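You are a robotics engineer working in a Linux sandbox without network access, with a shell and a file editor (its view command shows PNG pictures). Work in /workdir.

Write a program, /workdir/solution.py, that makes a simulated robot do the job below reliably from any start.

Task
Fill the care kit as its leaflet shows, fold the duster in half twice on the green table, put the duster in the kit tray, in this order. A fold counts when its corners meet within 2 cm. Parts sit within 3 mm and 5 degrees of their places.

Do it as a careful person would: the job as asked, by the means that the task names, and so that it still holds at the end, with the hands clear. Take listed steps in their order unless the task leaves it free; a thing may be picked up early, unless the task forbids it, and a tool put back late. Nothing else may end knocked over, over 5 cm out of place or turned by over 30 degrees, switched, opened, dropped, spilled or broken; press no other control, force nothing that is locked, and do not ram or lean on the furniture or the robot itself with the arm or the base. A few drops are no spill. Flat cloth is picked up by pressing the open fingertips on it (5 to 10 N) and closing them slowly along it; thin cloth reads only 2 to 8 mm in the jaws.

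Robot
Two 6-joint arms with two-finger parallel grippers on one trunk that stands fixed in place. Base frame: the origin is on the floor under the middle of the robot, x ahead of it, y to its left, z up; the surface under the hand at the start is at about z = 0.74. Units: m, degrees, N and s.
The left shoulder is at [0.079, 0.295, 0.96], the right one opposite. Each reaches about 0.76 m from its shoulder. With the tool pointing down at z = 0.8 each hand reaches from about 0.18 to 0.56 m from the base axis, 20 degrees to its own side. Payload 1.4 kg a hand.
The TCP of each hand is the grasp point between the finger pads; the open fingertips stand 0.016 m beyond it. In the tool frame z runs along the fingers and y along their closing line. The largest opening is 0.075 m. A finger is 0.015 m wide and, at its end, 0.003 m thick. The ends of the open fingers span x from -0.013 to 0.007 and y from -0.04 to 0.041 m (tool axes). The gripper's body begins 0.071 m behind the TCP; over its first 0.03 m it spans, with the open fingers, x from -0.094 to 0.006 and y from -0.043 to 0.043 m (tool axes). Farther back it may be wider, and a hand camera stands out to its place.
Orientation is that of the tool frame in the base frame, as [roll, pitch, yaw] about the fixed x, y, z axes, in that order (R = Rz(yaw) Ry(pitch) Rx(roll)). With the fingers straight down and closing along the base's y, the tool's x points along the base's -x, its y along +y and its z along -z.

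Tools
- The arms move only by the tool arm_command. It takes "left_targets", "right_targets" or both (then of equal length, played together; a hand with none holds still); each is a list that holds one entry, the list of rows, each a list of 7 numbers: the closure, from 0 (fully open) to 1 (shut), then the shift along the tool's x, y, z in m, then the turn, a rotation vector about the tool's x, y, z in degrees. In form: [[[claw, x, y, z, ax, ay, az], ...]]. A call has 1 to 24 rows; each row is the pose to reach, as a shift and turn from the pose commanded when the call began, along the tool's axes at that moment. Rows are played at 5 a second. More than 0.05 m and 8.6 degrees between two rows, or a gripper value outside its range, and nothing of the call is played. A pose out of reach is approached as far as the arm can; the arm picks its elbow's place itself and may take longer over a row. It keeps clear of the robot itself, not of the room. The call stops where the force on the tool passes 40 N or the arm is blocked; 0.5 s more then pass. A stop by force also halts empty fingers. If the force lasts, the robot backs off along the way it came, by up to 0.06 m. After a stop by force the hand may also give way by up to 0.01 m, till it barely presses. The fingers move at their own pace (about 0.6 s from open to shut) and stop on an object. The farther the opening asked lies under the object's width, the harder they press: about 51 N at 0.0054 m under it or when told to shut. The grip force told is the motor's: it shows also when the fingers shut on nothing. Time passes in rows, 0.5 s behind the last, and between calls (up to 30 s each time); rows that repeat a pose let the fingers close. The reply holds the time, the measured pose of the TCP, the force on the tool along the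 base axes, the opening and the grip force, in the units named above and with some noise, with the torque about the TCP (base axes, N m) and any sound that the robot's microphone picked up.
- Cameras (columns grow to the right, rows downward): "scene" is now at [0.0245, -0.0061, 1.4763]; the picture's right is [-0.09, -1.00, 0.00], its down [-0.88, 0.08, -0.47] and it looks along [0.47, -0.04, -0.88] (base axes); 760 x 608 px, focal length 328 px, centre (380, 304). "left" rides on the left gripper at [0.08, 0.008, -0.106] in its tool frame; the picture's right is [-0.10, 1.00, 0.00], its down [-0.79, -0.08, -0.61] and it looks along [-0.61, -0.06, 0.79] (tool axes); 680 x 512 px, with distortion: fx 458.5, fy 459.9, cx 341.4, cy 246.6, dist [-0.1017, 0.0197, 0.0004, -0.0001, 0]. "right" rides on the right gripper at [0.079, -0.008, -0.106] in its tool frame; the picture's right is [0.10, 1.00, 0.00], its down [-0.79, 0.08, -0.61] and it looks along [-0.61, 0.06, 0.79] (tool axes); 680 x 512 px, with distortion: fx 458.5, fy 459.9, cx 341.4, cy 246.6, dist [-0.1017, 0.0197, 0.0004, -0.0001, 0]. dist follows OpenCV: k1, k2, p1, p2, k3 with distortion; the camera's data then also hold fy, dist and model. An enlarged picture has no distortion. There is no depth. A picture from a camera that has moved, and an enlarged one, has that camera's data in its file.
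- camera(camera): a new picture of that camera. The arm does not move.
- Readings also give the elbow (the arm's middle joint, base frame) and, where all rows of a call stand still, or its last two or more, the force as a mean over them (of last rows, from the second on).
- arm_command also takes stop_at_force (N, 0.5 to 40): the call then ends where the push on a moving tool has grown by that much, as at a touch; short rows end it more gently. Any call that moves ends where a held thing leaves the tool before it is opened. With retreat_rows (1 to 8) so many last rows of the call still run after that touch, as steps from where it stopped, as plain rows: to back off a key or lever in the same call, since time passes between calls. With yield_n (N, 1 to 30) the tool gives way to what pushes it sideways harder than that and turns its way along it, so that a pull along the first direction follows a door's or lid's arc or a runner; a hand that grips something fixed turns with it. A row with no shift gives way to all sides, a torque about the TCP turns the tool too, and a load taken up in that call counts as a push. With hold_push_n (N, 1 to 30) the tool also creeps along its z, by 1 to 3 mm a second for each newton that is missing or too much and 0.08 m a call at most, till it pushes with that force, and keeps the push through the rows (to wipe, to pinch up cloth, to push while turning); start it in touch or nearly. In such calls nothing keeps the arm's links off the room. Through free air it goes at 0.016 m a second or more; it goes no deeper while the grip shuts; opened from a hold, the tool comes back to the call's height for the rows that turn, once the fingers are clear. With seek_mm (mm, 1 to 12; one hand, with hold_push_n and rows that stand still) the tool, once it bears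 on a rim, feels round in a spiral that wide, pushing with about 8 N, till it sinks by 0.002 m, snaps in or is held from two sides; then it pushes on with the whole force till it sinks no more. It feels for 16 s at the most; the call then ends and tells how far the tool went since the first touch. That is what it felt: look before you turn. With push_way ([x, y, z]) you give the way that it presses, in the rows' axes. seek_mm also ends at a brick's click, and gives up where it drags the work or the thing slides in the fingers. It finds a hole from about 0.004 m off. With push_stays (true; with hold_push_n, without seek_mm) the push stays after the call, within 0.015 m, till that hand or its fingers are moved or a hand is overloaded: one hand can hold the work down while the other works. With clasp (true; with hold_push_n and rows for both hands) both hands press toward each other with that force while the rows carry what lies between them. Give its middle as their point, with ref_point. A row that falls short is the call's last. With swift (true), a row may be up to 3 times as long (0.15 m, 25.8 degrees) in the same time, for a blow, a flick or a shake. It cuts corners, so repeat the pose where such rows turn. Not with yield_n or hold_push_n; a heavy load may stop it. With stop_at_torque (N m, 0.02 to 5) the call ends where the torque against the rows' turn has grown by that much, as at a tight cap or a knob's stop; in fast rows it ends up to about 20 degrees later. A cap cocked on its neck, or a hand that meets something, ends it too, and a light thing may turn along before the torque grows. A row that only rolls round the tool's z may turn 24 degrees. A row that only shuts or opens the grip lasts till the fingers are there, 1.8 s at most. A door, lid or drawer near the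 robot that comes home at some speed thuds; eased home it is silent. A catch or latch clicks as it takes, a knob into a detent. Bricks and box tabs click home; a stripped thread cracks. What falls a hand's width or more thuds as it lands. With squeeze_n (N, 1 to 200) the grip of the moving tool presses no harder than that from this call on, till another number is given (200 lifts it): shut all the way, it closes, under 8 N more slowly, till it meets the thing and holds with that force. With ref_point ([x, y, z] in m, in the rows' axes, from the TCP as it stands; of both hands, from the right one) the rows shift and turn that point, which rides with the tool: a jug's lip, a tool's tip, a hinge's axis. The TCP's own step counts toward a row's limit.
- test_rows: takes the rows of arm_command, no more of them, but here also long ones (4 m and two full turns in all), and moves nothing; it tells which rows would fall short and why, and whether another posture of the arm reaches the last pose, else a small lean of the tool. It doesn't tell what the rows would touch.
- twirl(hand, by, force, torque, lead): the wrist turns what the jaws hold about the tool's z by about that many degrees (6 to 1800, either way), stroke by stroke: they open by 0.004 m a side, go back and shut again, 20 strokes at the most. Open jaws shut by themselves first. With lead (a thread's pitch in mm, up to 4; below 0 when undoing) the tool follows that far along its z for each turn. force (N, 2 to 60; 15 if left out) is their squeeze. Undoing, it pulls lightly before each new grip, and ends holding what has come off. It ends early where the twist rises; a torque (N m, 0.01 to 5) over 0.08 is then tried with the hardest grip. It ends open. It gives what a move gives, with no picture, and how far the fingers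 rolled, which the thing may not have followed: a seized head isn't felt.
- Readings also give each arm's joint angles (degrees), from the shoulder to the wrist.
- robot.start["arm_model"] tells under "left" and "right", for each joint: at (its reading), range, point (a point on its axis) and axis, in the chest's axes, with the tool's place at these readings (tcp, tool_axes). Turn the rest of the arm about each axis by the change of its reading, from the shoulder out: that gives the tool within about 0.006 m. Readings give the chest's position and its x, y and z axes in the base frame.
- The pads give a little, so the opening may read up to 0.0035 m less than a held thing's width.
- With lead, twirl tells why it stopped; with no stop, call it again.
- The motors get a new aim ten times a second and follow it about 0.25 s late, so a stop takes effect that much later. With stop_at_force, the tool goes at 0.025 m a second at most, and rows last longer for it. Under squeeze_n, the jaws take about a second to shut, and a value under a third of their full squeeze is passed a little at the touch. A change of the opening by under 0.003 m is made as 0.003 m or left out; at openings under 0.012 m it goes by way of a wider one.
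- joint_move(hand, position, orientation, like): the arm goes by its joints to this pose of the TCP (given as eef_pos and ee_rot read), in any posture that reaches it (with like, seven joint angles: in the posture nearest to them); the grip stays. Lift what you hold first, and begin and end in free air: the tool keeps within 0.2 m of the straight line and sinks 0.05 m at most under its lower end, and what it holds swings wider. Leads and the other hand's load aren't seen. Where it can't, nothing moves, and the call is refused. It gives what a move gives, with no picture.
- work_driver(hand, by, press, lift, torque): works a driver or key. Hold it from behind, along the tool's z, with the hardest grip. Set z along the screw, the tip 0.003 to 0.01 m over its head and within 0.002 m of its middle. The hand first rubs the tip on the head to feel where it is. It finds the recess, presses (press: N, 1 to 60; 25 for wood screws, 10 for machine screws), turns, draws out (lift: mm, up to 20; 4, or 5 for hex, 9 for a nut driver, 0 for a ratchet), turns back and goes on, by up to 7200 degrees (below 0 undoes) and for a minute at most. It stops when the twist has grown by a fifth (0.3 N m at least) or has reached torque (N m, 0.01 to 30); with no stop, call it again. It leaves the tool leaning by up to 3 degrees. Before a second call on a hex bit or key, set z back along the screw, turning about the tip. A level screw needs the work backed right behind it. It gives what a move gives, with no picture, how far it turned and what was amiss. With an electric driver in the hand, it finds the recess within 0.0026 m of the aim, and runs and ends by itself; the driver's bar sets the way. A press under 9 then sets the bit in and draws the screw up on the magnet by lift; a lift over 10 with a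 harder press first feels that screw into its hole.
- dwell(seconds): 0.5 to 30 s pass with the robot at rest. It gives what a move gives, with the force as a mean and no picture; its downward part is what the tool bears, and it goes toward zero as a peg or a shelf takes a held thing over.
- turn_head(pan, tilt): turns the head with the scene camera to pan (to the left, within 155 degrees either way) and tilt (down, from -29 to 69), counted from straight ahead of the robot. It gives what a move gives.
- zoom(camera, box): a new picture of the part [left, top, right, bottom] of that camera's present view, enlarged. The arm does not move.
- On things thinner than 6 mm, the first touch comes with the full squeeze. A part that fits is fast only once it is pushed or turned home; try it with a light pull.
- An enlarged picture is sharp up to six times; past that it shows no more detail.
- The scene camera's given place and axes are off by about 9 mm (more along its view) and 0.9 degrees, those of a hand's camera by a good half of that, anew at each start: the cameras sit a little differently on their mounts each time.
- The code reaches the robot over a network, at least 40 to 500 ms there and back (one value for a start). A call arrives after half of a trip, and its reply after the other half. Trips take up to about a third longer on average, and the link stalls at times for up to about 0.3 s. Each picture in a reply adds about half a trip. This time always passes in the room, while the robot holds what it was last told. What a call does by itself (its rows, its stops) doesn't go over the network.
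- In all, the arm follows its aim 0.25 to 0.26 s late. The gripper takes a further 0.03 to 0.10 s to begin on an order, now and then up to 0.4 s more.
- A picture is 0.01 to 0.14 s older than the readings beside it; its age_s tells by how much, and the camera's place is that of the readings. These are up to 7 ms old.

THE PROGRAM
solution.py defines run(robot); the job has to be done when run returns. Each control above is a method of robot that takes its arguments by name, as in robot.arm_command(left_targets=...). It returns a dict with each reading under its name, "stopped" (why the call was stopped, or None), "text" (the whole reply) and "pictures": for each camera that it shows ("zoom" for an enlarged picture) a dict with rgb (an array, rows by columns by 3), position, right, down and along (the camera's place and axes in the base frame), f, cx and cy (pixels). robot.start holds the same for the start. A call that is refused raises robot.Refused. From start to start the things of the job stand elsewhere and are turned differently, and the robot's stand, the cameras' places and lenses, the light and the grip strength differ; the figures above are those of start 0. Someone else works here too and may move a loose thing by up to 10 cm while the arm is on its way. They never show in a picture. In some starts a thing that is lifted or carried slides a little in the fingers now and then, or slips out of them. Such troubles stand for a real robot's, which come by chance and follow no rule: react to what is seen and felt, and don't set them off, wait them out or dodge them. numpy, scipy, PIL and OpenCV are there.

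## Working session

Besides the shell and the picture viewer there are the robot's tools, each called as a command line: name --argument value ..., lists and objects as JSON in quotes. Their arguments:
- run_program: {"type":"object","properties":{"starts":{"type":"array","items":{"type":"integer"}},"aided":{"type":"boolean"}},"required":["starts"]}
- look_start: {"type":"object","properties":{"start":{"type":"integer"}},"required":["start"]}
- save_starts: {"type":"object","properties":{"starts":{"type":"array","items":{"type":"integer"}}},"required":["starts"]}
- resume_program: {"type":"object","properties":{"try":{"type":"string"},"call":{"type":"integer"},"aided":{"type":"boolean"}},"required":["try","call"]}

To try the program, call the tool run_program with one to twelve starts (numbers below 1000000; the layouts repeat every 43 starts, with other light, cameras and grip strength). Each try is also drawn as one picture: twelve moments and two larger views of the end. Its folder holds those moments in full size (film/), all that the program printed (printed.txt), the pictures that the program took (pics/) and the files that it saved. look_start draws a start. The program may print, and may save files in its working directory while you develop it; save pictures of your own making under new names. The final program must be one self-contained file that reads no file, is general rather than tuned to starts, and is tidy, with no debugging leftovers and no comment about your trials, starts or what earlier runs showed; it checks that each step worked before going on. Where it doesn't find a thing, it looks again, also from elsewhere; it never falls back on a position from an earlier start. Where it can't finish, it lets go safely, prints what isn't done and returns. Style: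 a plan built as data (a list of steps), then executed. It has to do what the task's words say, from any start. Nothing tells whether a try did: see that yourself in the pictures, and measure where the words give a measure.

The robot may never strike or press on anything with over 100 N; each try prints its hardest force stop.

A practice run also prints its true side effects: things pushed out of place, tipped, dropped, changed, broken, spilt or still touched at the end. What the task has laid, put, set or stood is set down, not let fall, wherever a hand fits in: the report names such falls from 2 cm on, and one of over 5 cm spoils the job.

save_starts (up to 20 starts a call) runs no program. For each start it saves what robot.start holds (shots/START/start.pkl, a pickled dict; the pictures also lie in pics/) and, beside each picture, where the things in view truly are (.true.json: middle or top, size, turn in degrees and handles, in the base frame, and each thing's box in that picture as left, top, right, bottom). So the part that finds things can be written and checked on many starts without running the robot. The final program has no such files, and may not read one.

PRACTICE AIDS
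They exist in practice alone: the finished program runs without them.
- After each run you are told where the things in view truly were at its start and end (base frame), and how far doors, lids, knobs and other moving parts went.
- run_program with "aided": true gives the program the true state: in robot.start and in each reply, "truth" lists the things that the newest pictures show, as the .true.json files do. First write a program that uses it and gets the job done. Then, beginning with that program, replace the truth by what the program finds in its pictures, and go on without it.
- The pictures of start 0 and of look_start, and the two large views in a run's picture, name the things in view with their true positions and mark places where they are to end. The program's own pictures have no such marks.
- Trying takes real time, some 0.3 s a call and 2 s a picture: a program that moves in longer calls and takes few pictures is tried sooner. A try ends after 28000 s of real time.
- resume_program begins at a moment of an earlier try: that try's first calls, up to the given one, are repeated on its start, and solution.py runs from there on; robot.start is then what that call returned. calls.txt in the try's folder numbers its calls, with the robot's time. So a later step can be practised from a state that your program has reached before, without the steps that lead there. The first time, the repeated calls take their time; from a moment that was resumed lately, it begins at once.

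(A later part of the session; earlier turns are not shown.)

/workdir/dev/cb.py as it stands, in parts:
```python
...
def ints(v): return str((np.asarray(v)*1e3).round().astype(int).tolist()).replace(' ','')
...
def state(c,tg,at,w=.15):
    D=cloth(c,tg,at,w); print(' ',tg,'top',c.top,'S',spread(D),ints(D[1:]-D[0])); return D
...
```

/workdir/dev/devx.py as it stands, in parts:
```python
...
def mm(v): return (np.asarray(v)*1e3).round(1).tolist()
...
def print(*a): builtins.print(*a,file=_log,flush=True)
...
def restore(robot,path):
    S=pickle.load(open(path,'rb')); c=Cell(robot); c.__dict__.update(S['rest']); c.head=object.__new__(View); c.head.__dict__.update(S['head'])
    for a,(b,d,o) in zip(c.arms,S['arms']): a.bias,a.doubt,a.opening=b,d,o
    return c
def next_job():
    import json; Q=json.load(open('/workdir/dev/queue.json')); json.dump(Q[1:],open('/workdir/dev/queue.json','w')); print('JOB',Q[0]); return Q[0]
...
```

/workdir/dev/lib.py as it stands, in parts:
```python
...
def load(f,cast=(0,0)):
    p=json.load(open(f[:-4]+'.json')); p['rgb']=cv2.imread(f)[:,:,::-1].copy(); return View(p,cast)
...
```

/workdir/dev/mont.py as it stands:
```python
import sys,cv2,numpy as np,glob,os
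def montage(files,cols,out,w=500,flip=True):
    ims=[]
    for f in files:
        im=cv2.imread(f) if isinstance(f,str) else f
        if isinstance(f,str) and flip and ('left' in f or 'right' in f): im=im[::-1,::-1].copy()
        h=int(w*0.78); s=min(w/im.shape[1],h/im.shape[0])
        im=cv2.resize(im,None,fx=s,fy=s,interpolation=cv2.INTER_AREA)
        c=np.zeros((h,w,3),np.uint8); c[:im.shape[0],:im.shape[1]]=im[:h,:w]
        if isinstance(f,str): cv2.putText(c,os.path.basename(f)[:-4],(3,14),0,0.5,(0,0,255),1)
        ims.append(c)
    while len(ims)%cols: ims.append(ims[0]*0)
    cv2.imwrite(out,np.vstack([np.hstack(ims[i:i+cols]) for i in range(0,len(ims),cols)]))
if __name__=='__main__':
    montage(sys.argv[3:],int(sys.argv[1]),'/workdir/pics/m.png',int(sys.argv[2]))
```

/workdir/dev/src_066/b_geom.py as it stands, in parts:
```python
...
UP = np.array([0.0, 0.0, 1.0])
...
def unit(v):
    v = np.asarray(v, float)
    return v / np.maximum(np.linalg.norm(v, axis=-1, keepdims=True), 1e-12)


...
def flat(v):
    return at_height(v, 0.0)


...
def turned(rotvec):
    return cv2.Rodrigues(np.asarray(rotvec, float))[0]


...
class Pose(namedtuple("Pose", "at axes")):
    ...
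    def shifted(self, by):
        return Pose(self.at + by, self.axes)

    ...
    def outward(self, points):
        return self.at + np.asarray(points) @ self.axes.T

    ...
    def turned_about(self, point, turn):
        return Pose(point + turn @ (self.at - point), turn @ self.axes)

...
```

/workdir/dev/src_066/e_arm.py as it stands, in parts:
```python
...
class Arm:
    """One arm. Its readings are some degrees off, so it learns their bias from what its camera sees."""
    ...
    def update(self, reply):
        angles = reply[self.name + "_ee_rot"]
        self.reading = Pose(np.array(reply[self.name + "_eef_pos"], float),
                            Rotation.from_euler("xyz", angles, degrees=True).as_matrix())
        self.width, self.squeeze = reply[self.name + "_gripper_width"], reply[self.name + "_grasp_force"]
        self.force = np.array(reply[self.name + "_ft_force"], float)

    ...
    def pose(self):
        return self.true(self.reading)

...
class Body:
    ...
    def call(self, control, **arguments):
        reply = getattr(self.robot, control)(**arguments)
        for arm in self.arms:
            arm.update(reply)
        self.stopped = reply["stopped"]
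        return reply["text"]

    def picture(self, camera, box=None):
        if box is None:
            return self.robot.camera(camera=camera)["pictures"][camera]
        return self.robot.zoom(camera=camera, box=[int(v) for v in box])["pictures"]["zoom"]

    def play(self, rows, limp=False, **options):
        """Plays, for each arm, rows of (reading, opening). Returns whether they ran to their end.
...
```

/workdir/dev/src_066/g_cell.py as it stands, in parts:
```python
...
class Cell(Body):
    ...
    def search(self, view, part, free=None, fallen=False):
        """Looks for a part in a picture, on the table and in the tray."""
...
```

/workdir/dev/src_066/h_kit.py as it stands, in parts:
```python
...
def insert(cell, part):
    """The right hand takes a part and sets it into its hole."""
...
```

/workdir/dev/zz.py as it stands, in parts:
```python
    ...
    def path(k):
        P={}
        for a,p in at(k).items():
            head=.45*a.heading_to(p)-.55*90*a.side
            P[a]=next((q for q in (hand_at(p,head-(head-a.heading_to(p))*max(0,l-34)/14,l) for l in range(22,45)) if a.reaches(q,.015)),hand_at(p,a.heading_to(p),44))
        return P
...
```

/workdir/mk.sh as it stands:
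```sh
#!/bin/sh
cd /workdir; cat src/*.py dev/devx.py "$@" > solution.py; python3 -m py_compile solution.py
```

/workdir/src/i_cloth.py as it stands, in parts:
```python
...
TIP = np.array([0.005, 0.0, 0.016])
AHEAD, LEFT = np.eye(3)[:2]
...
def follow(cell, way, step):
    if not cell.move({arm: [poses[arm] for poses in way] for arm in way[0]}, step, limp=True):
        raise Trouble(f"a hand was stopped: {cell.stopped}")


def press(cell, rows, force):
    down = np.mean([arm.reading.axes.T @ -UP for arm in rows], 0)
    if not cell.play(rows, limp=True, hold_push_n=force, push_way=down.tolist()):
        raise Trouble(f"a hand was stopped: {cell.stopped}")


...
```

View /workdir/pics/m.png

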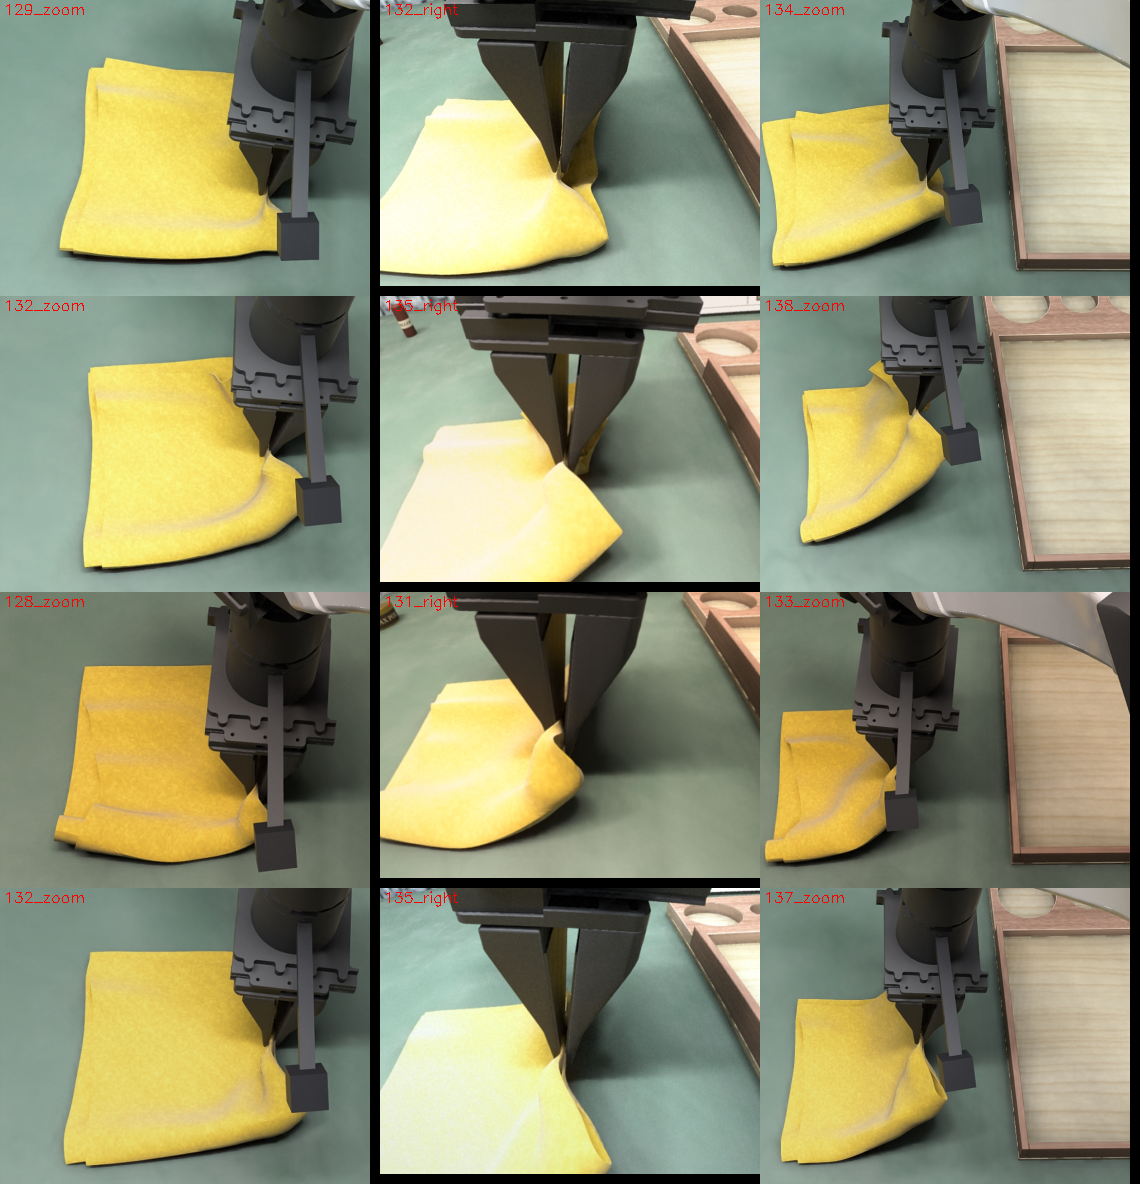

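```bash
cd /workdir && cat dev/devx.py dev/ka.py | head -120; tail -c 2500 runs/072_start14/replies.txt; tail -30 runs/072_start14/calls.txt | cut -c1-200
```

```text
import pickle, time
np.set_printoptions(precision=3,suppress=True,linewidth=170)
LAY={0: [0.423, 0.032, 0.535, -0.02], 1: [0.499, -0.004, 0.585, -0.07], 2: [0.413, 0.119, 0.535, 0.08], 3: [0.499, 0.02, 0.585, -0.02], 4: [0.439, 0.134, 0.535, 0.08], 5: [0.474, 0.029, 0.585, -0.02], 6: [0.479, 0.073, 0.585, 0.03], 7: [0.445, -0.034, 0.535, -0.07], 8: [0.434, 0.024, 0.535, -0.02], 9: [0.51, 0.149, 0.585, 0.08], 10: [0.489, 0.084, 0.585, 0.03], 11: [0.488, -0.079, 0.585, -0.12], 12: [0.475, -0.006, 0.585, -0.07], 13: [0.467, 0.133, 0.585, 0.08], 14: [0.537, 0.109, 0.635, 0.03], 15: [0.488, 0.064, 0.585, 0.03], 16: [0.4, 0.08, 0.485, 0.03], 17: [0.524, 0.063, 0.635, 0.03], 18: [0.504, 0.03, 0.585, -0.02], 19: [0.426, -0.011, 0.535, -0.07], 20: [0.42, 0.011, 0.535, -0.02], 21: [0.408, 0.133, 0.535, 0.08], 22: [0.378, 0.077, 0.485, 0.03], 23: [0.506, -0.032, 0.585, -0.07], 24: [0.457, 0.019, 0.585, -0.02], 25: [0.465, 0.018, 0.585, -0.02], 26: [0.427, -0.013, 0.535, -0.07], 27: [0.459, -0.087, 0.585, -0.12], 28: [0.435, 0.049, 0.535, -0.02], 29: [0.549, 0.019, 0.635, -0.02], 30: [0.452, 0.068, 0.535, 0.03], 31: [0.47, -0.03, 0.585, -0.07], 32: [0.539, 0.084, 0.635, 0.03], 33: [0.536, -0.031, 0.635, -0.07], 34: [0.5, 0.069, 0.585, 0.03], 35: [0.533, 0.014, 0.635, -0.02], 36: [0.497, 0.062, 0.585, 0.03], 37: [0.484, 0.116, 0.585, 0.03], 38: [0.487, 0.066, 0.585, 0.03], 39: [0.503, 0.123, 0.585, 0.08], 40: [0.422, -0.031, 0.535, -0.07], 41: [0.469, 0.074, 0.585, 0.03], 42: [0.528, 0.115, 0.635, 0.08]}
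def layout(robot):
    T=robot.start['truth']; k=[t for t in T if t['name']=='duster'][0]['centre'][:2]+[t for t in T if t['name']=='green table'][0]['top'][:2]
    return min(LAY,key=lambda s:norm(np.subtract(LAY[s],k)))
def to_map(c,P):
    t=c.true_table; return (np.array(P,float)-[t[0],t[1],0])@about_z(np.degrees(c.table[2])).T+[c.table[0],c.table[1],0]
def setup(robot,arms=(0,1)):
    c=Cell(robot); c.true_table=[t for t in robot.start['truth'] if t['name']=='green table'][0]['top']
    c.survey_table(); c.survey_duster()
    for i in arms: c.calibrate(c.arms[i])
    return c
def shot(c,at,w=0.25):
    half=np.array([1,.8])*w*1000*c.head.pixels_per_mm(at); m=c.head.project(at)
    return c.robot.zoom(camera='scene',box=[int(v) for v in np.r_[m-half,m+half]])['truth']
def cloth(c,tag,at=None,w=.25):
    T=shot(c,c.rim[0].mean(0) if at is None else at,w); t=[t for t in T if t['name']=='duster'][0]; C=to_map(c,t['own_corners'])
    open('tags.txt','a').write(f"{tag.replace(' ','_')} {c.robot.pics}\n")
    print(tag,(C*1e3-[0,0,740]).round().astype(int).tolist(),'top',t['top_z'],'open',t['lies_open']); return C
def mm(v): return (np.asarray(v)*1e3).round(1).tolist()
import builtins, traceback
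_log=open('log.txt','w')
def print(*a): builtins.print(*a,file=_log,flush=True)
class Proxy:
    def __init__(s,r): s.r=r; s.start=r.start; s.Refused=r.Refused; s.f=open('replies.txt','w'); s.n=0; s.pics=0
    def __getattr__(s,name):
        def call(**k):
            r=getattr(s.r,name)(**k); s.n+=1; s.pics+=name in('camera','zoom')
            if name in('camera','zoom'): s.truth=r.get('truth',[])
            s.f.write(f"#{s.n} {name} { {a:(len(b[0]) if 'targets' in a else b) for a,b in k.items()} }\n")
            if name not in('camera','zoom'): s.f.write(r['text']+'\n')
            s.f.flush(); return r
        return call
def run(robot):
    t0=time.time()
    try: experiment(Proxy(robot))
    except Exception: print(traceback.format_exc()[-600:])
    print('real',round(time.time()-t0))
def dump(c,name):
    c.call('dwell',seconds=.5); print('DUMP',name,c.robot.n)
    slim=lambda v:{k:x for k,x in v.__dict__.items() if k not in('rgb','smooth','tones')}
    pickle.dump(dict(arms=[(a.bias,a.doubt,a.opening) for a in c.arms],head=slim(c.head),rest={k:v for k,v in c.__dict__.items() if k not in('robot','left','right','arms','head')}),open(name+'.pkl','wb'))
def restore(robot,path):
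    S=pickle.load(open(path,'rb')); c=Cell(robot); c.__dict__.update(S['rest']); c.head=object.__new__(View); c.head.__dict__.update(S['head'])
    for a,(b,d,o) in zip(c.arms,S['arms']): a.bias,a.doubt,a.opening=b,d,o
    return c
def next_job():
    import json; Q=json.load(open('/workdir/dev/queue.json')); json.dump(Q[1:],open('/workdir/dev/queue.json','w')); print('JOB',Q[0]); return Q[0]
def cached(robot,s,run='033',name='fold2'):
    c=restore(robot,f'/workdir/runs/{run}_start{s}/{name}.pkl'); c.left.opening=c.right.opening=WIDEST
    c.park(c.left); c.park(c.right); c.call('turn_head',pan=0,tilt=HEAD_TILT); return c

def truth_of(c,part,at):
    T=[t for t in c.robot.truth if t['name']==part.name.replace('dark ','').replace('light ','')]
    if not T: return None
    t=min(T,key=lambda t:norm((to_map(c,t['centre'])-at)[:2])); p=to_map(c,t['centre']); p[2]=t['foot_top_z'][0]
    return 'err',mm(at-p),t['tilt']
def ready(robot):
    s=layout(robot); path=f'/workdir/dev/cal/{s}_{sig(robot.start)}.pkl'
    if os.path.exists(path) and not FRESH:
        c=restore(robot,path); c.left.opening=c.right.opening=WIDEST; c.park(c.left); c.park(c.right); c.call('turn_head',pan=0,tilt=HEAD_TILT)
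    else:
        c=setup(robot); dump(c,path[:-4])
    c.x0=c.table[0]-.308; return c,s
import os
FRESH=False; WRONG=np.zeros(3)
def tag(c,t): open('tags.txt','a').write(f"{t} {c.robot.pics}\n")
def topple(c,part,turn):
    c.survey_kit(part); arm=c.left
    load=pick_up(c,arm,part,best_grasp(c,arm,c.parts[part],part,opening_for(part,.011),[g for g in upright_grasps(part) if g.tips==max(part.tips)]))
    spot=at_height(c.rim[0].mean(0)+[-.03,0,0],.741); carry(c,arm,load,holding(arm,load,spot))
    p=Pose(spot+UP*.045,attitude(turn,-5)); q=p.carrying(load.held)
    if q.axes[2,2]>.85: p=Pose(p.at,attitude(turn,-25))
    p=p.shifted(UP*(.743-part_points(part,p.carrying(load.held))[:,2].min())); go(c,arm,[p.shifted(UP*.015),p],.01); let_go_of(c,arm,load,.02); print('TOPPLED')
def experiment(robot):
    global WRONG
    c,s=ready(robot); WRONG=np.array({30:(.003,0,0)}.get(s,(0,0,0)))
    for part in PARTS:
        print('PART',part.name,robot.n,robot.pics); tag(c,part.name.split()[0])
        turn={(0,'dark'):0,(0,'light'):-70,(8,'oil'):-30,(8,'light'):20}.get((s,part.name.split()[0]))
        if turn is not None: topple(c,part,turn)
        seat_part(c,part)

KEEP=[]
def keep(c,a,view,seen):
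    KEEP.append(dict(pic=c.robot.pics,arm=a.name,eye=view.eye,axes=view.axes,tool=tuple(seen or a.pose),ok=seen is not None,width=a.width,tray=c.tray,parts={p.name:tuple(v) for p,v in c.parts.items()},load=c.loads.get(a) and (c.loads[a].part.name,tuple(c.loads[a].held))))
    pickle.dump(KEEP,open('keep.pkl','wb'))

def sig(S): return int(S['pictures']['scene']['rgb'][:200].mean())
0.0364
left_grasp_force: 0.1
left_joint angles: [-72.0, 11.3, 0.0, 91.2, 75.5, 91.8, 3.3]
left_elbow: [0.082, 0.3681, 1.219]
right_eef_pos: [0.4732, -0.2912, 0.8218]
right_ee_rot: [176.9, 7.9, -179.1]
right_ft_force: [0.7, 0.2, -1.6]
right_moment: [-0.02, 0.0, -0.04]
right_gripper_width: 0.0304
right_grasp_force: 0.0
right_joint angles: [0.0, 40.3, 0.0, 85.8, 46.1, 86.8, -0.9]
right_elbow: [0.251, -0.2999, 1.1611]
right joints allow a turn about the tool's z of: [120.0, -120.0]
chest position: [-0.0, -0.0002, 0.96]
chest axes: [[1.0, 0.0, 0.0], [0.0, 1.0, 0.0], [0.0, 0.0, 1.0]]
head pan, tilt: [-0.1, 54.1]
#120 arm_command {'right_targets': 1}
t: 195.4
left_eef_pos: [0.1468, 0.5754, 0.9829]
left_ee_rot: [178.3, 2.2, -104.7]
left_ft_force: [-0.7, -0.2, 0.4]
left_moment: [0.02, 0.02, -0.01]
left_gripper_width: 0.0364
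left_grasp_force: 0.1
left_joint angles: [-72.0, 11.3, 0.0, 91.2, 75.5, 91.8, 3.3]
left_elbow: [0.082, 0.3681, 1.219]
right_eef_pos: [0.473, -0.2921, 0.8516]
right_ee_rot: [176.9, 7.9, -179.1]
right_ft_force: [-0.1, -0.3, -2.2]
right_moment: [0.02, -0.05, -0.04]
right_gripper_width: 0.0304
right_grasp_force: 0.1
right_joint angles: [-0.1, 37.9, 0.0, 82.6, 51.6, 86.8, -1.0]
right_elbow: [0.2422, -0.3, 1.1681]
right joints allow a turn about the tool's z of: [120.0, -120.0]
chest position: [-0.0, -0.0002, 0.96]
chest axes: [[1.0, 0.0, 0.0], [0.0, 1.0, 0.0], [0.0, 0.0, 1.0]]
head pan, tilt: [-0.1, 54.1]
#121 arm_command {'right_targets': 12, 'swift': True}
t: 198.4
left_eef_pos: [0.1468, 0.5754, 0.9829]
left_ee_rot: [178.3, 2.2, -104.7]
left_ft_force: [-0.1, -1.6, -0.6]
left_mean force: [-0.43, -0.26, -0.35]
left_moment: [-0.03, 0.03, 0.01]
left_gripper_width: 0.0364
left_grasp_force: 0.0
left_joint angles: [-72.0, 11.3, 0.0, 91.1, 75.5, 91.8, 3.3]
left_elbow: [0.082, 0.3681, 1.219]
right_eef_pos: [0.1423, -0.5654, 0.9852]
right_ee_rot: [-179.1, 4.8, 107.1]
right_ft_force: [0.9, -2.1, 0.3]
right_mean force: [-0.9, 0.51, -0.55]
right_moment: [0.01, -0.04, 0.03]
right_gripper_width: 0.0304
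right_grasp_force: 0.1
right_joint angles: [-72.3, 6.5, 0.0, 96.0, 72.8, 90.9, 0.6]
right_elbow: [0.0751, -0.3469, 1.2218]
right joints allow a turn about the tool's z of: [120.0, -120.0]
chest position: [-0.0, -0.0002, 0.96]
chest axes: [[1.0, 0.0, 0.0], [0.0, 1.0, 0.0], [0.0, 0.0, 1.0]]
head pan, tilt: [-0.1, 54.1]
#122 camera {'camera': 'scene'}
#123 zoom {'camera': 'scene', 'box': [353, 251, 563, 419]}
#124 zoom {'camera': 'scene', 'box': [404, 282, 538, 388]}
95 162.4 s zoom
96 162.6 s zoom
97 162.7 s zoom
98 163.2 s zoom
99 163.5 s camera
100 163.7 s zoom
101 164.7 s arm_command
102 168.3 s arm_command
103 169.5 s arm_command
104 169.6 s zoom
105 170.9 s arm_command
106 171.7 s arm_command
107 176.7 s arm_command
108 176.8 s zoom
109 178.2 s arm_command
110 179.3 s dwell
111 179.3 s camera
112 181.2 s arm_command
113 181.3 s zoom
114 186.7 s arm_command
115 188.1 s arm_command
116 188.2 s zoom
117 190.9 s arm_command
118 192.6 s arm_command
119 194.6 s arm_command
120 195.4 s arm_command
121 198.4 s arm_command
122 198.5 s camera
123 198.7 s zoom
124 198.8 s zoom
```

```bash
cd /workdir && cat dev/lib.py | head -30; cat > dev/nip.py <<'EOF'
import sys,re,glob,pickle
sys.path.insert(0,'dev')
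import numpy as np
src=''.join(open(f).read() for f in sorted(glob.glob('src/*.py'))); G={'__name__':'solution'}; import types; m=types.ModuleType('solution'); sys.modules['solution']=m; exec(src,m.__dict__); globals().update({k:v for k,v in m.__dict__.items() if not k.startswith('__')})
class U(pickle.Unpickler):
    def find_class(s,mod,name):
        return getattr(m,name) if hasattr(m,name) and not mod.startswith('numpy') else super().find_class(mod,name)
def parse(b):
    d={}
    for l in b.split('\n')[1:]:
        if ': ' in l:
            k,v=l.split(': ',1)
            try: d[k]=eval(v)
            except Exception: pass
    return d
for run in sys.argv[1].split():
  for d in sorted(glob.glob(f'runs/{run}_start*')):
    s=int(d.split('start')[1]); S=U(open(glob.glob(f'dev/cal/{s%43}_*.pkl')[0],'rb')).load()
    B=open(d+'/replies.txt').read().split('\n#'); B=[b for b in B if 'eef_pos' in b]
    idx=[i for i,b in enumerate(B) if 'hold_push_n' in b.split('\n')[0] and 'left_targets' not in b.split('\n')[0]]
    if not idx: continue
    i=idx[-1]
    while i-1 in idx: i-=1
    out=[]
    for j in (i-1,idx[-1]):
        r=parse(B[j]); a=Arm('right',r); a.bias=S['arms'][1][0]; p=a.pose; t=p.outward(TIP)
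        out.append(f"z {1e3*(t[2]-.74):5.1f} tilt {np.degrees(np.arcsin(p.axes[2,1])):4.1f} step {p.axes[2,1]*r['right_gripper_width']*1e3:4.1f} F {r['right_ft_force']} w {r['right_gripper_width']*1e3:.1f}")
    L=open(d+'/log.txt').read(); tr=re.search(r'TRAY.*',L)
    print(run,s,'|'.join(out),re.search(r'V .*',L)[0][-45:],tr and tr[0][:22])
EOF
python3 dev/nip.py "069 070 071 072"
```

```text
import glob, json, pickle, sys, os, time
for f in sorted(glob.glob('/workdir/src/*.py')): exec(compile(open(f).read(),f,'exec'))
np.set_printoptions(precision=4,suppress=True,linewidth=170)
sys.path.insert(0,'/workdir/dev')
from mont import montage
def load(f,cast=(0,0)):
    p=json.load(open(f[:-4]+'.json')); p['rgb']=cv2.imread(f)[:,:,::-1].copy(); return View(p,cast)
def rundir(s,run): return f'/workdir/runs/{run}_start{s}/'
def files(s,run): return sorted(glob.glob(rundir(s,run)+'pics/*.png'))[3:]
def truth0(s):
    return json.load(open(f'/workdir/shots/{s%43}/pics/000_scene.true.json'))['things']
def draw(view,P=None,col=(255,0,0),im=None,px=None):
    if im is None: im=np.ascontiguousarray(view.rgb[:,:,::-1].astype(np.uint8))
    for u in (view.project(P) if px is None else px):
        if abs(u).max()<5000: cv2.circle(im,tuple(np.round(u).astype(int)),1,col,-1)
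    return im
SURV=[(s,'010') for s in [1,2,5,11,13,16,20,27,31,36,39,42]]+[(s,'011') for s in [3,7,14,22,25,37]]

def scene_views(s,run,n=5):
    F=files(s,run)[:n]; cast=colour_cast(load(F[0])); return [load(f,cast) for f in F]
def gray(m): return cv2.cvtColor((m*255).astype(np.uint8),8)
069 0 z   6.7 tilt  3.8 step  3.3 F [-1.8, -1.3, 1.1] w 50.0|z  -1.3 tilt  4.5 step  0.5 F [-2.0, -1.6, 8.8] w 6.0  0.001, 'sq': 200, 'along': -0.04, 'H': 0.07} TRAY top 38 S 16.6 [[-
069 10 z   7.1 tilt  3.6 step  3.1 F [0.3, -0.6, -1.6] w 49.6|z  -1.3 tilt  3.9 step  0.2 F [2.9, 1.9, 9.5] w 3.0 ll': 0.001, 'sq': 200, 'along': 0, 'H': 0.07} TRAY top 40 S 32.2 [[-
069 14 z   4.1 tilt  3.1 step  2.7 F [0.9, 0.3, -1.1] w 49.6|z  -2.0 tilt  4.0 step  0.1 F [0.0, 0.5, 9.2] w 2.1 ull': 0.001, 'sq': 20, 'along': 0, 'H': 0.07} TRAY top 39 S 207.3 [[
069 22 z   6.4 tilt  3.2 step  2.8 F [0.6, 0.6, 1.3] w 49.8|z  -0.2 tilt  3.9 step  0.7 F [2.1, 1.3, 9.9] w 10.2 ': 0.003, 'sq': 20, 'along': 0.04, 'H': 0.07} TRAY top 53 S 217.0 [[
069 28 z   5.9 tilt  3.3 step  2.9 F [1.1, -0.4, 1.2] w 50.5|z  -1.0 tilt  3.8 step  0.2 F [0.2, -0.9, 9.4] w 3.7 ': 0.001, 'sq': 20, 'along': 0.04, 'H': 0.07} TRAY top 31 S 18.2 [[4
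069 9 z   6.2 tilt  3.4 step  3.0 F [0.9, 0.8, 1.0] w 49.7|z  -1.0 tilt  4.9 step  0.2 F [1.0, 1.2, 9.6] w 2.7 : 0.003, 'sq': 20, 'along': 0.055, 'H': 0.06} TRAY top 47 S 51.1 [[-
070 0 z   6.5 tilt  3.9 step  3.1 F [0.3, 0.1, 0.4] w 46.0|z  -0.8 tilt  5.2 step  0.2 F [-1.6, -1.7, 6.3] w 2.5 V {'mode': 'C', 'H': 0.26} TRAY top 58 S 47.1 [[-
070 10 z   5.7 tilt -3.7 step -3.0 F [-2.6, -1.3, 0.4] w 45.9|z  -1.0 tilt -4.5 step -0.3 F [-2.1, -0.7, 7.6] w 3.3 V {'mode': 'B', 'H': 0.07} TRAY top 62 S 31.9 [[1
070 14 z   6.5 tilt  3.9 step  3.2 F [-1.9, 0.0, 1.1] w 46.0|z  -1.5 tilt  4.3 step  0.1 F [-0.7, 0.3, 8.7] w 1.9 V {'mode': 'A', 'H': 0.12} TRAY top 49 S 61.6 [[-
070 22 z   6.0 tilt  3.8 step  3.0 F [0.4, -0.2, 0.7] w 45.5|z  -0.4 tilt  4.1 step  0.3 F [-0.7, -2.3, 9.8] w 4.0 V {'mode': 'C', 'H': 0.12} TRAY top 61 S 26.0 [[1
070 28 z   5.9 tilt  3.6 step  2.9 F [2.4, 2.0, -0.3] w 45.8|z  -0.3 tilt  5.3 step  0.3 F [0.5, 0.5, 9.7] w 2.8 V {'mode': 'A', 'H': 0.07, 'turn': 15} TRAY top 44 S 17.9 [[-
070 9 z   5.9 tilt  3.5 step  2.8 F [-2.4, -2.2, 1.0] w 45.6|z  -1.4 tilt  5.0 step  0.3 F [-1.5, -2.5, 8.6] w 2.9 V {'mode': 'C', 'H': 0.07} TRAY top 43 S 22.6 [[-
071 0 z   6.5 tilt  3.6 step  2.9 F [-0.6, -0.2, -0.9] w 46.0|z  -0.7 tilt  3.1 step  0.1 F [-0.6, -2.1, 7.6] w 2.0 ': 0.5, 'H': 0.07, 'adv2': 0.5, 'off': 0.015} TRAY top 36 S 21.7 [[-
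071 10 z   5.7 tilt  3.6 step  2.9 F [-1.6, -1.9, 0.4] w 45.9|z  -1.2 tilt  5.1 step  0.2 F [-0.5, -1.6, 7.5] w 2.6 V {'adv': 0.5, 'H': 0.055, 'turn': 10} TRAY top 39 S 12.4 [[1
071 14 z   6.8 tilt  3.6 step  2.9 F [-0.5, 0.1, 0.3] w 45.7|z  -1.8 tilt  3.1 step  0.1 F [-3.6, -3.2, 8.4] w 2.7 V {'adv': 0.5, 'H': 0.055, 'adv2': 0.5} TRAY top 53 S 33.0 [[-
071 22 z   6.4 tilt  3.8 step  3.1 F [-0.1, 1.3, 1.4] w 45.9|z  -0.5 tilt  5.4 step  0.2 F [0.6, -1.4, 8.2] w 2.3 V {'adv': 0.25, 'H': 0.055, 'off': 0.015} TRAY top 40 S 17.1 [[2
071 9 z   5.6 tilt  3.7 step  3.0 F [-3.8, -3.0, 1.3] w 45.8|z  -1.3 tilt  5.5 step  0.2 F [3.0, 0.9, 8.1] w 2.6 V {'adv': 0.25, 'lift': 1, 'H': 0.045} TRAY top 33 S 28.4 [[-
072 0 z   5.5 tilt  3.5 step  2.8 F [-0.9, -1.7, 0.0] w 45.7|z  -1.5 tilt  7.6 step  0.3 F [-1.7, -4.4, 10.4] w 2.2 : 0.004, 'H': 0.07, 'adv2': 0.3, 'off': 0.07} TRAY top 37 S 20.0 [[-
072 10 z   5.9 tilt  3.7 step  2.9 F [-0.3, -0.7, 0.9] w 45.5|z  -1.6 tilt  7.2 step  0.4 F [-3.2, -4.3, 7.9] w 3.3  0.007, 'H': 0.055, 'off': 0.07, 'adv2': 0.3} TRAY top 30 S 11.2 [[-
072 14 z   6.3 tilt  3.6 step  2.9 F [-0.2, 0.3, 1.0] w 46.5|z  -2.4 tilt  7.3 step  0.2 F [-3.2, -5.0, 9.4] w 1.9 0.007, 'H': 0.055, 'adv2': 0.3, 'off': 0.045} TRAY top 38 S 105.0 [[
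072 22 z   7.1 tilt  3.7 step  3.0 F [-0.7, 0.8, 1.4] w 45.5|z  -0.3 tilt  8.2 step  0.9 F [3.1, 0.1, 8.4] w 6.6  0.3, 'out': 0.004, 'H': 0.055, 'off': 0.045} TRAY top 40 S 27.3 [[2
072 28 z   7.0 tilt  3.8 step  3.1 F [0.4, 0.0, 1.5] w 46.0|z  -0.4 tilt  7.6 step  1.1 F [0.0, -2.0, 8.8] w 8.5  0.007, 'H': 0.07, 'off': 0.045, 'adv2': 0.5} TRAY top 39 S 19.9 [[0
072 9 z   6.3 tilt  3.9 step  3.1 F [-1.1, -1.2, 1.4] w 45.6|z  -1.7 tilt  7.4 step  0.3 F [-2.5, -3.8, 9.5] w 2.2 0.055, 'off': 0.03, 'turn': -10, 'adv2': 0.3} TRAY top 35 S 16.8 [[-
```

```bash
cd /workdir && ls dev/cal && cat > dev/cd.py <<'EOF'
def experiment(robot):
    import glob
    c=restore(robot,glob.glob('/workdir/dev/cal/14_*.pkl')[0]); arm=c.right; arm.opening=.046
    def look(t):
        c.call('dwell',seconds=.5); c.picture('right',(170,120,510,376)); p=arm.pose
        print(t,ints(p.outward(TIP)),'tilt',round(np.degrees(np.arcsin(p.axes[2,1])),1),arm.force,mm(arm.width))
    look('hover')
    down=(arm.reading.axes.T@-UP).tolist()
    def go(ws): c.play({arm:[(arm.reading,w) for w in ws]},limp=True,hold_push_n=7,push_way=down,push_stays=True)
    go([.046]*7); look('pressed')
    for ws in ([.0424,.0388,.035],[.0314,.0278],[.024,.0204],[.0168,.0132],[.0096,.006,.002,0,0]):
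        go(ws); look('closing')
    follow(c,[{arm:arm.pose.shifted(UP*.03)}],.008); look('up')
EOF
./mk.sh dev/ka.py dev/cb.py dev/cd.py
```

```text
0_145.pkl
10_131.pkl
14_145.pkl
22_146.pkl
28_138.pkl
9_120.pkl
```

resume_program --try "072_start14" --call 106 --aided true

```text
start 14: the program ran to its end; ended at 192 s after 24 calls; force stops 0; side effects: duster is still touched; picture: runs/073_start14/film.png
truly, at the start (base frame, m): polish tin middle [0.423, 0.418, 0.755], turned 28.0 degrees; oil bottle middle [0.679, 0.383, 0.779], turned -144.0 degrees; buffing brush middle [0.544, 0.39, 0.759], turned 39.0 degrees; filler stick middle [0.738, 0.304, 0.765], turned 170.0 degrees; filler stick middle [0.523, 0.318, 0.765], turned 159.0 degrees; duster middle [0.537, 0.109, 0.74], its own corners [[0.358, 0.264, 0.741], [0.383, -0.058, 0.741], [0.705, -0.04, 0.741], [0.68, 0.282, 0.741]], 100% lying open; green table top [0.635, 0.03, 0.74], turned -90.0 degrees; kit tray top [0.489, -0.236, 0.745], turned -90.0 degrees; kit tray middle [0.53, -0.236, 0.753], turned -90.0 degrees
truly, at the end (base frame, m): polish tin middle [0.423, 0.418, 0.755], turned 28.0 degrees; oil bottle middle [0.679, 0.383, 0.779], turned -144.0 degrees; buffing brush middle [0.544, 0.39, 0.759], turned 39.0 degrees; filler stick middle [0.738, 0.304, 0.765], turned 170.0 degrees; filler stick middle [0.523, 0.318, 0.765], turned 159.0 degrees; duster middle [0.464, 0.03, 0.751], its own corners [[0.548, 0.082, 0.743], [0.548, 0.099, 0.741], [0.549, 0.096, 0.742], [0.556, 0.071, 0.744]], 24% lying open; green table top [0.635, 0.03, 0.74], turned -90.0 degrees; kit tray middle [0.53, -0.236, 0.753], turned -90.0 degrees; care kit leaflet middle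 [0.836, -0.138, 0.873], turned -91.0 degrees
```

```bash
cd /workdir; ls -d runs/073*; cat runs/073*/log.txt; python3 dev/mont.py 3 400 $(ls runs/073*/pics/*zoom.png | tail -8)
```

```text
runs/073_start14
hover [409,-30,746] tilt 3.6 [0.2 0.2 0.9] 46.5
pressed [408,-30,738] tilt 3.5 [-1.4 -2.3  9.6] 46.5
closing [407,-31,737] tilt 3.4 [-1.5 -3.3  9.8] 35.1
closing [408,-29,737] tilt 3.8 [-1.3 -2.8  8. ] 26.4
closing [408,-28,737] tilt 4.4 [-2.6 -2.9  8.9] 19.3
closing [407,-27,738] tilt 4.5 [-0.2 -1.1  8.6] 12.2
closing [407,-25,738] tilt 5.3 [2.3 0.7 8.3] 1.9
up [407,-27,759] tilt 4.5 [ 1.6  1.4 -1.1] 1.9
real 46
```

View /workdir/pics/m.png

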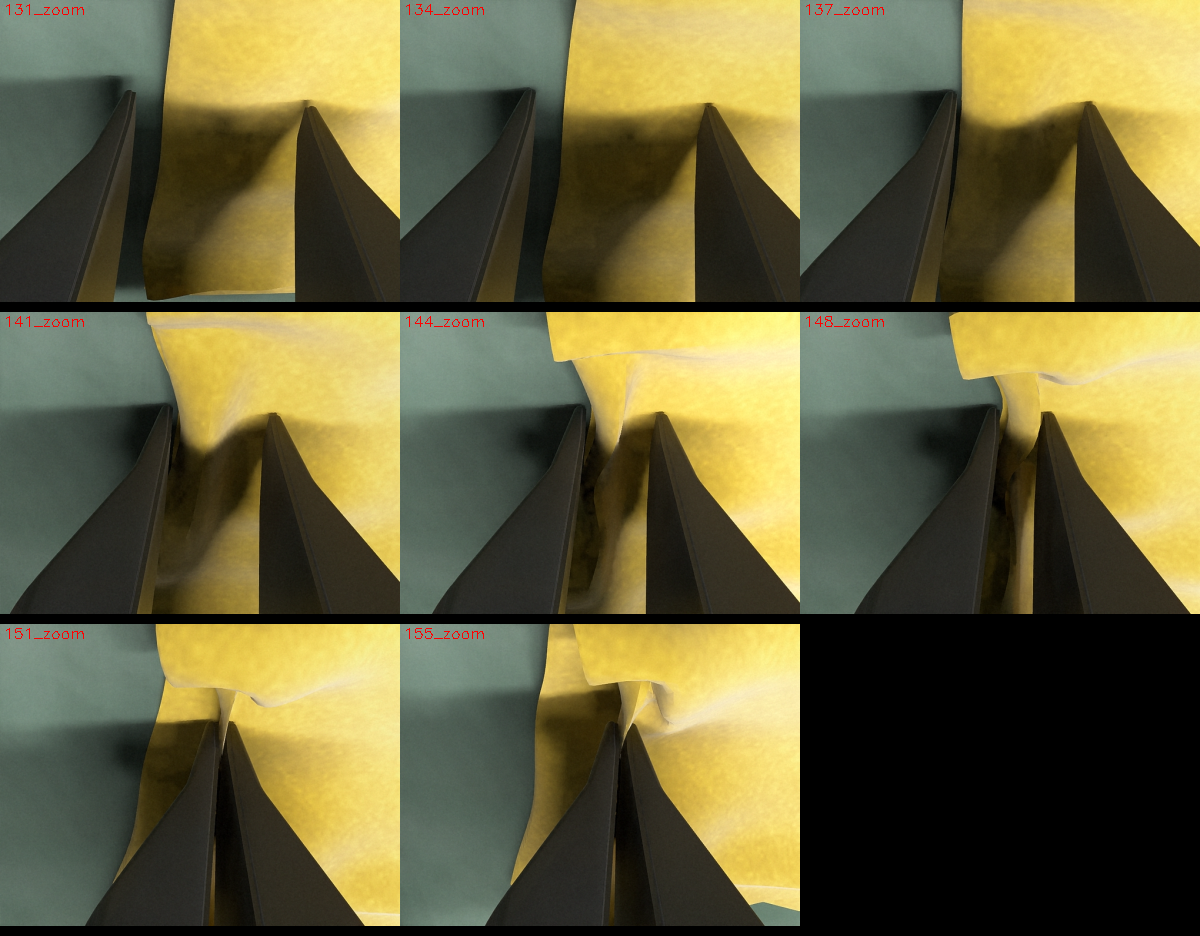

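```bash
cd /workdir
cat > dev/cd.py <<'EOF'
def experiment(robot):
    import glob
    J=next_job(); c=restore(robot,glob.glob(f"/workdir/dev/cal/{J.get('s',14)}_*.pkl")[0]); arm=c.right; arm.opening=.046
    def look(t):
        c.call('dwell',seconds=.5); c.picture('right',(170,120,510,376)); p=arm.pose
        print(t,ints(p.outward(TIP)),'tilt',round(np.degrees(np.arcsin(p.axes[2,1])),1),arm.force,mm(arm.width))
    inward=unit(flat(arm.pose.axes[:,1])); t0=np.arcsin(arm.pose.axes[2,1]); w0=.046
    ws=[w0]*7+list(np.linspace(w0,0,int(w0/.0036)+1)[1:])+[0.]*3
    rows=[]
    for i,w in enumerate(ws):
        wl=max(ws[min(i+J.get('lead',0),len(ws)-1)],J.get('wmin',.004))
        t=np.arctan((.003+(J['rise']-.003)*min(1,(w0-wl)/.02))/(wl+.004))-np.arctan(.003/.05)
        rows.append((arm.reading.turned_about(arm.reading.outward(TIP),turned(np.cross(inward,UP)*t)).shifted(inward*J.get('adv',0)*(w0-w)),w))
    mid=arm.pose.outward(TIP)+inward*.06+AHEAD*.03
    press(c,{arm:rows},J.get('F',7)); look('shut'); state(c,'nipped',mid,.13)
    follow(c,[{arm:arm.pose.shifted(UP*.03)}],.008); look('up')
    follow(c,[{arm:arm.pose.shifted(UP*.025-inward*.04)}],.008); state(c,'up',mid,.13)
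EOF
./mk.sh dev/ka.py dev/cb.py dev/cd.py; echo '[{"rise":0.003},{"rise":0.0036,"lead":1},{"rise":0.0045,"lead":1}]' > dev/queue.json
```

```text
(no output)
```

resume_program --try "072_start14" --call 106 --aided true

```text
start 14: the program ran to its end; ended at 187 s after 9 calls; force stops 0; side effects: duster is still touched; picture: runs/074_start14/film.png
truly, at the start (base frame, m): polish tin middle [0.423, 0.418, 0.755], turned 28.0 degrees; oil bottle middle [0.679, 0.383, 0.779], turned -144.0 degrees; buffing brush middle [0.544, 0.39, 0.759], turned 39.0 degrees; filler stick middle [0.738, 0.304, 0.765], turned 170.0 degrees; filler stick middle [0.523, 0.318, 0.765], turned 159.0 degrees; duster middle [0.537, 0.109, 0.74], its own corners [[0.358, 0.264, 0.741], [0.383, -0.058, 0.741], [0.705, -0.04, 0.741], [0.68, 0.282, 0.741]], 100% lying open; green table top [0.635, 0.03, 0.74], turned -90.0 degrees; kit tray top [0.489, -0.236, 0.745], turned -90.0 degrees; kit tray middle [0.53, -0.236, 0.753], turned -90.0 degrees
truly, at the end (base frame, m): polish tin middle [0.423, 0.418, 0.755], turned 28.0 degrees; oil bottle middle [0.679, 0.383, 0.779], turned -144.0 degrees; buffing brush middle [0.544, 0.39, 0.759], turned 39.0 degrees; filler stick middle [0.738, 0.304, 0.765], turned 170.0 degrees; filler stick middle [0.523, 0.318, 0.765], turned 159.0 degrees; duster middle [0.457, -0.002, 0.753], its own corners [[0.534, 0.043, 0.744], [0.526, 0.092, 0.741], [0.527, 0.09, 0.741], [0.538, 0.048, 0.743]], 24% lying open; green table top [0.635, 0.03, 0.74], turned -90.0 degrees; kit tray top [0.489, -0.236, 0.745], turned -90.0 degrees; kit tray middle [0.53, -0.236, 0.753], turned -90.0 degrees; care kit leaflet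 middle [0.836, -0.138, 0.873], turned -91.0 degrees
```

resume_program --try "072_start14" --call 106 --aided true

```text
start 14: the program ran to its end; ended at 183 s after 9 calls; force stops 0; side effects: duster is still touched; picture: runs/075_start14/film.png
truly, at the start (base frame, m): polish tin middle [0.423, 0.418, 0.755], turned 28.0 degrees; oil bottle middle [0.679, 0.383, 0.779], turned -144.0 degrees; buffing brush middle [0.544, 0.39, 0.759], turned 39.0 degrees; filler stick middle [0.738, 0.304, 0.765], turned 170.0 degrees; filler stick middle [0.523, 0.318, 0.765], turned 159.0 degrees; duster middle [0.537, 0.109, 0.74], its own corners [[0.358, 0.264, 0.741], [0.383, -0.058, 0.741], [0.705, -0.04, 0.741], [0.68, 0.282, 0.741]], 100% lying open; green table top [0.635, 0.03, 0.74], turned -90.0 degrees; kit tray top [0.489, -0.236, 0.745], turned -90.0 degrees; kit tray middle [0.53, -0.236, 0.753], turned -90.0 degrees
truly, at the end (base frame, m): polish tin middle [0.423, 0.418, 0.755], turned 28.0 degrees; oil bottle middle [0.679, 0.383, 0.779], turned -144.0 degrees; buffing brush middle [0.544, 0.39, 0.759], turned 39.0 degrees; filler stick middle [0.738, 0.304, 0.765], turned 170.0 degrees; filler stick middle [0.523, 0.318, 0.765], turned 159.0 degrees; duster middle [0.449, 0.003, 0.752], its own corners [[0.509, 0.069, 0.745], [0.503, 0.106, 0.741], [0.505, 0.104, 0.741], [0.521, 0.067, 0.746]], 26% lying open; green table top [0.635, 0.03, 0.74], turned -90.0 degrees; kit tray top [0.489, -0.236, 0.745], turned -90.0 degrees; kit tray middle [0.53, -0.236, 0.753], turned -90.0 degrees; care kit leaflet middle [0.836, -0.138, 0.873], turned -91.0 degrees
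```

resume_program --try "072_start14" --call 106 --aided true

```text
start 14: the program ran to its end; ended at 183 s after 9 calls; force stops 0; side effects: duster is still touched; picture: runs/076_start14/film.png
truly, at the start (base frame, m): polish tin middle [0.423, 0.418, 0.755], turned 28.0 degrees; oil bottle middle [0.679, 0.383, 0.779], turned -144.0 degrees; buffing brush middle [0.544, 0.39, 0.759], turned 39.0 degrees; filler stick middle [0.738, 0.304, 0.765], turned 170.0 degrees; filler stick middle [0.523, 0.318, 0.765], turned 159.0 degrees; duster middle [0.537, 0.109, 0.74], its own corners [[0.358, 0.264, 0.741], [0.383, -0.058, 0.741], [0.705, -0.04, 0.741], [0.68, 0.282, 0.741]], 100% lying open; green table top [0.635, 0.03, 0.74], turned -90.0 degrees; kit tray top [0.489, -0.236, 0.745], turned -90.0 degrees; kit tray middle [0.53, -0.236, 0.753], turned -90.0 degrees
truly, at the end (base frame, m): polish tin middle [0.423, 0.418, 0.755], turned 28.0 degrees; oil bottle middle [0.679, 0.383, 0.779], turned -144.0 degrees; buffing brush middle [0.544, 0.39, 0.759], turned 39.0 degrees; filler stick middle [0.738, 0.304, 0.765], turned 170.0 degrees; filler stick middle [0.523, 0.318, 0.765], turned 159.0 degrees; duster middle [0.451, 0.006, 0.751], its own corners [[0.511, 0.07, 0.745], [0.507, 0.109, 0.741], [0.508, 0.108, 0.741], [0.523, 0.069, 0.746]], 27% lying open; green table top [0.635, 0.03, 0.74], turned -90.0 degrees; kit tray top [0.489, -0.236, 0.745], turned -90.0 degrees; kit tray middle [0.53, -0.236, 0.753], turned -90.0 degrees; care kit leaflet middle [0.836, -0.138, 0.873], turned -91.0 degrees
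```

```bash
cd /workdir; cat runs/07[456]*/log.txt; python3 dev/mont.py 4 300 $(for r in 074 075 076; do ls runs/$r*/pics/*zoom.png | tail -4; done)
```

```text
JOB {'rise': 0.003}
shut [409,-23,739] tilt 22.7 [ 1.  -1.9 10.3] 3.3
  nipped top 26 S 16.6 [[2,10,-4],[2,8,-4],[8,-5,0]]
up [407,-26,760] tilt 21.4 [ 0.7  0.3 -1.2] 1.9
  up top 66 S 49.7 [[-8,49,-3],[-7,47,-3],[4,5,-1]]
real 33
JOB {'rise': 0.0036, 'lead': 1}
shut [407,-25,738] tilt 25.9 [-2.  -3.   8.7] 1.8
  nipped top 25 S 15.0 [[4,11,-4],[5,10,-4],[12,-1,0]]
up [407,-26,760] tilt 25.1 [-0.6 -0.2 -2.5] 1.8
  up top 65 S 43.2 [[-6,37,-4],[-4,35,-4],[12,-2,1]]
real 24
JOB {'rise': 0.0045, 'lead': 1}
shut [408,-21,739] tilt 31.8 [-1.5 -3.1  9.1] 1.8
  nipped top 25 S 15.8 [[4,12,-4],[5,10,-4],[12,-1,0]]
up [408,-24,760] tilt 30.3 [ 2.   0.9 -1.2] 1.8
  up top 61 S 43.4 [[-4,39,-4],[-3,38,-4],[12,-1,1]]
real 26
```

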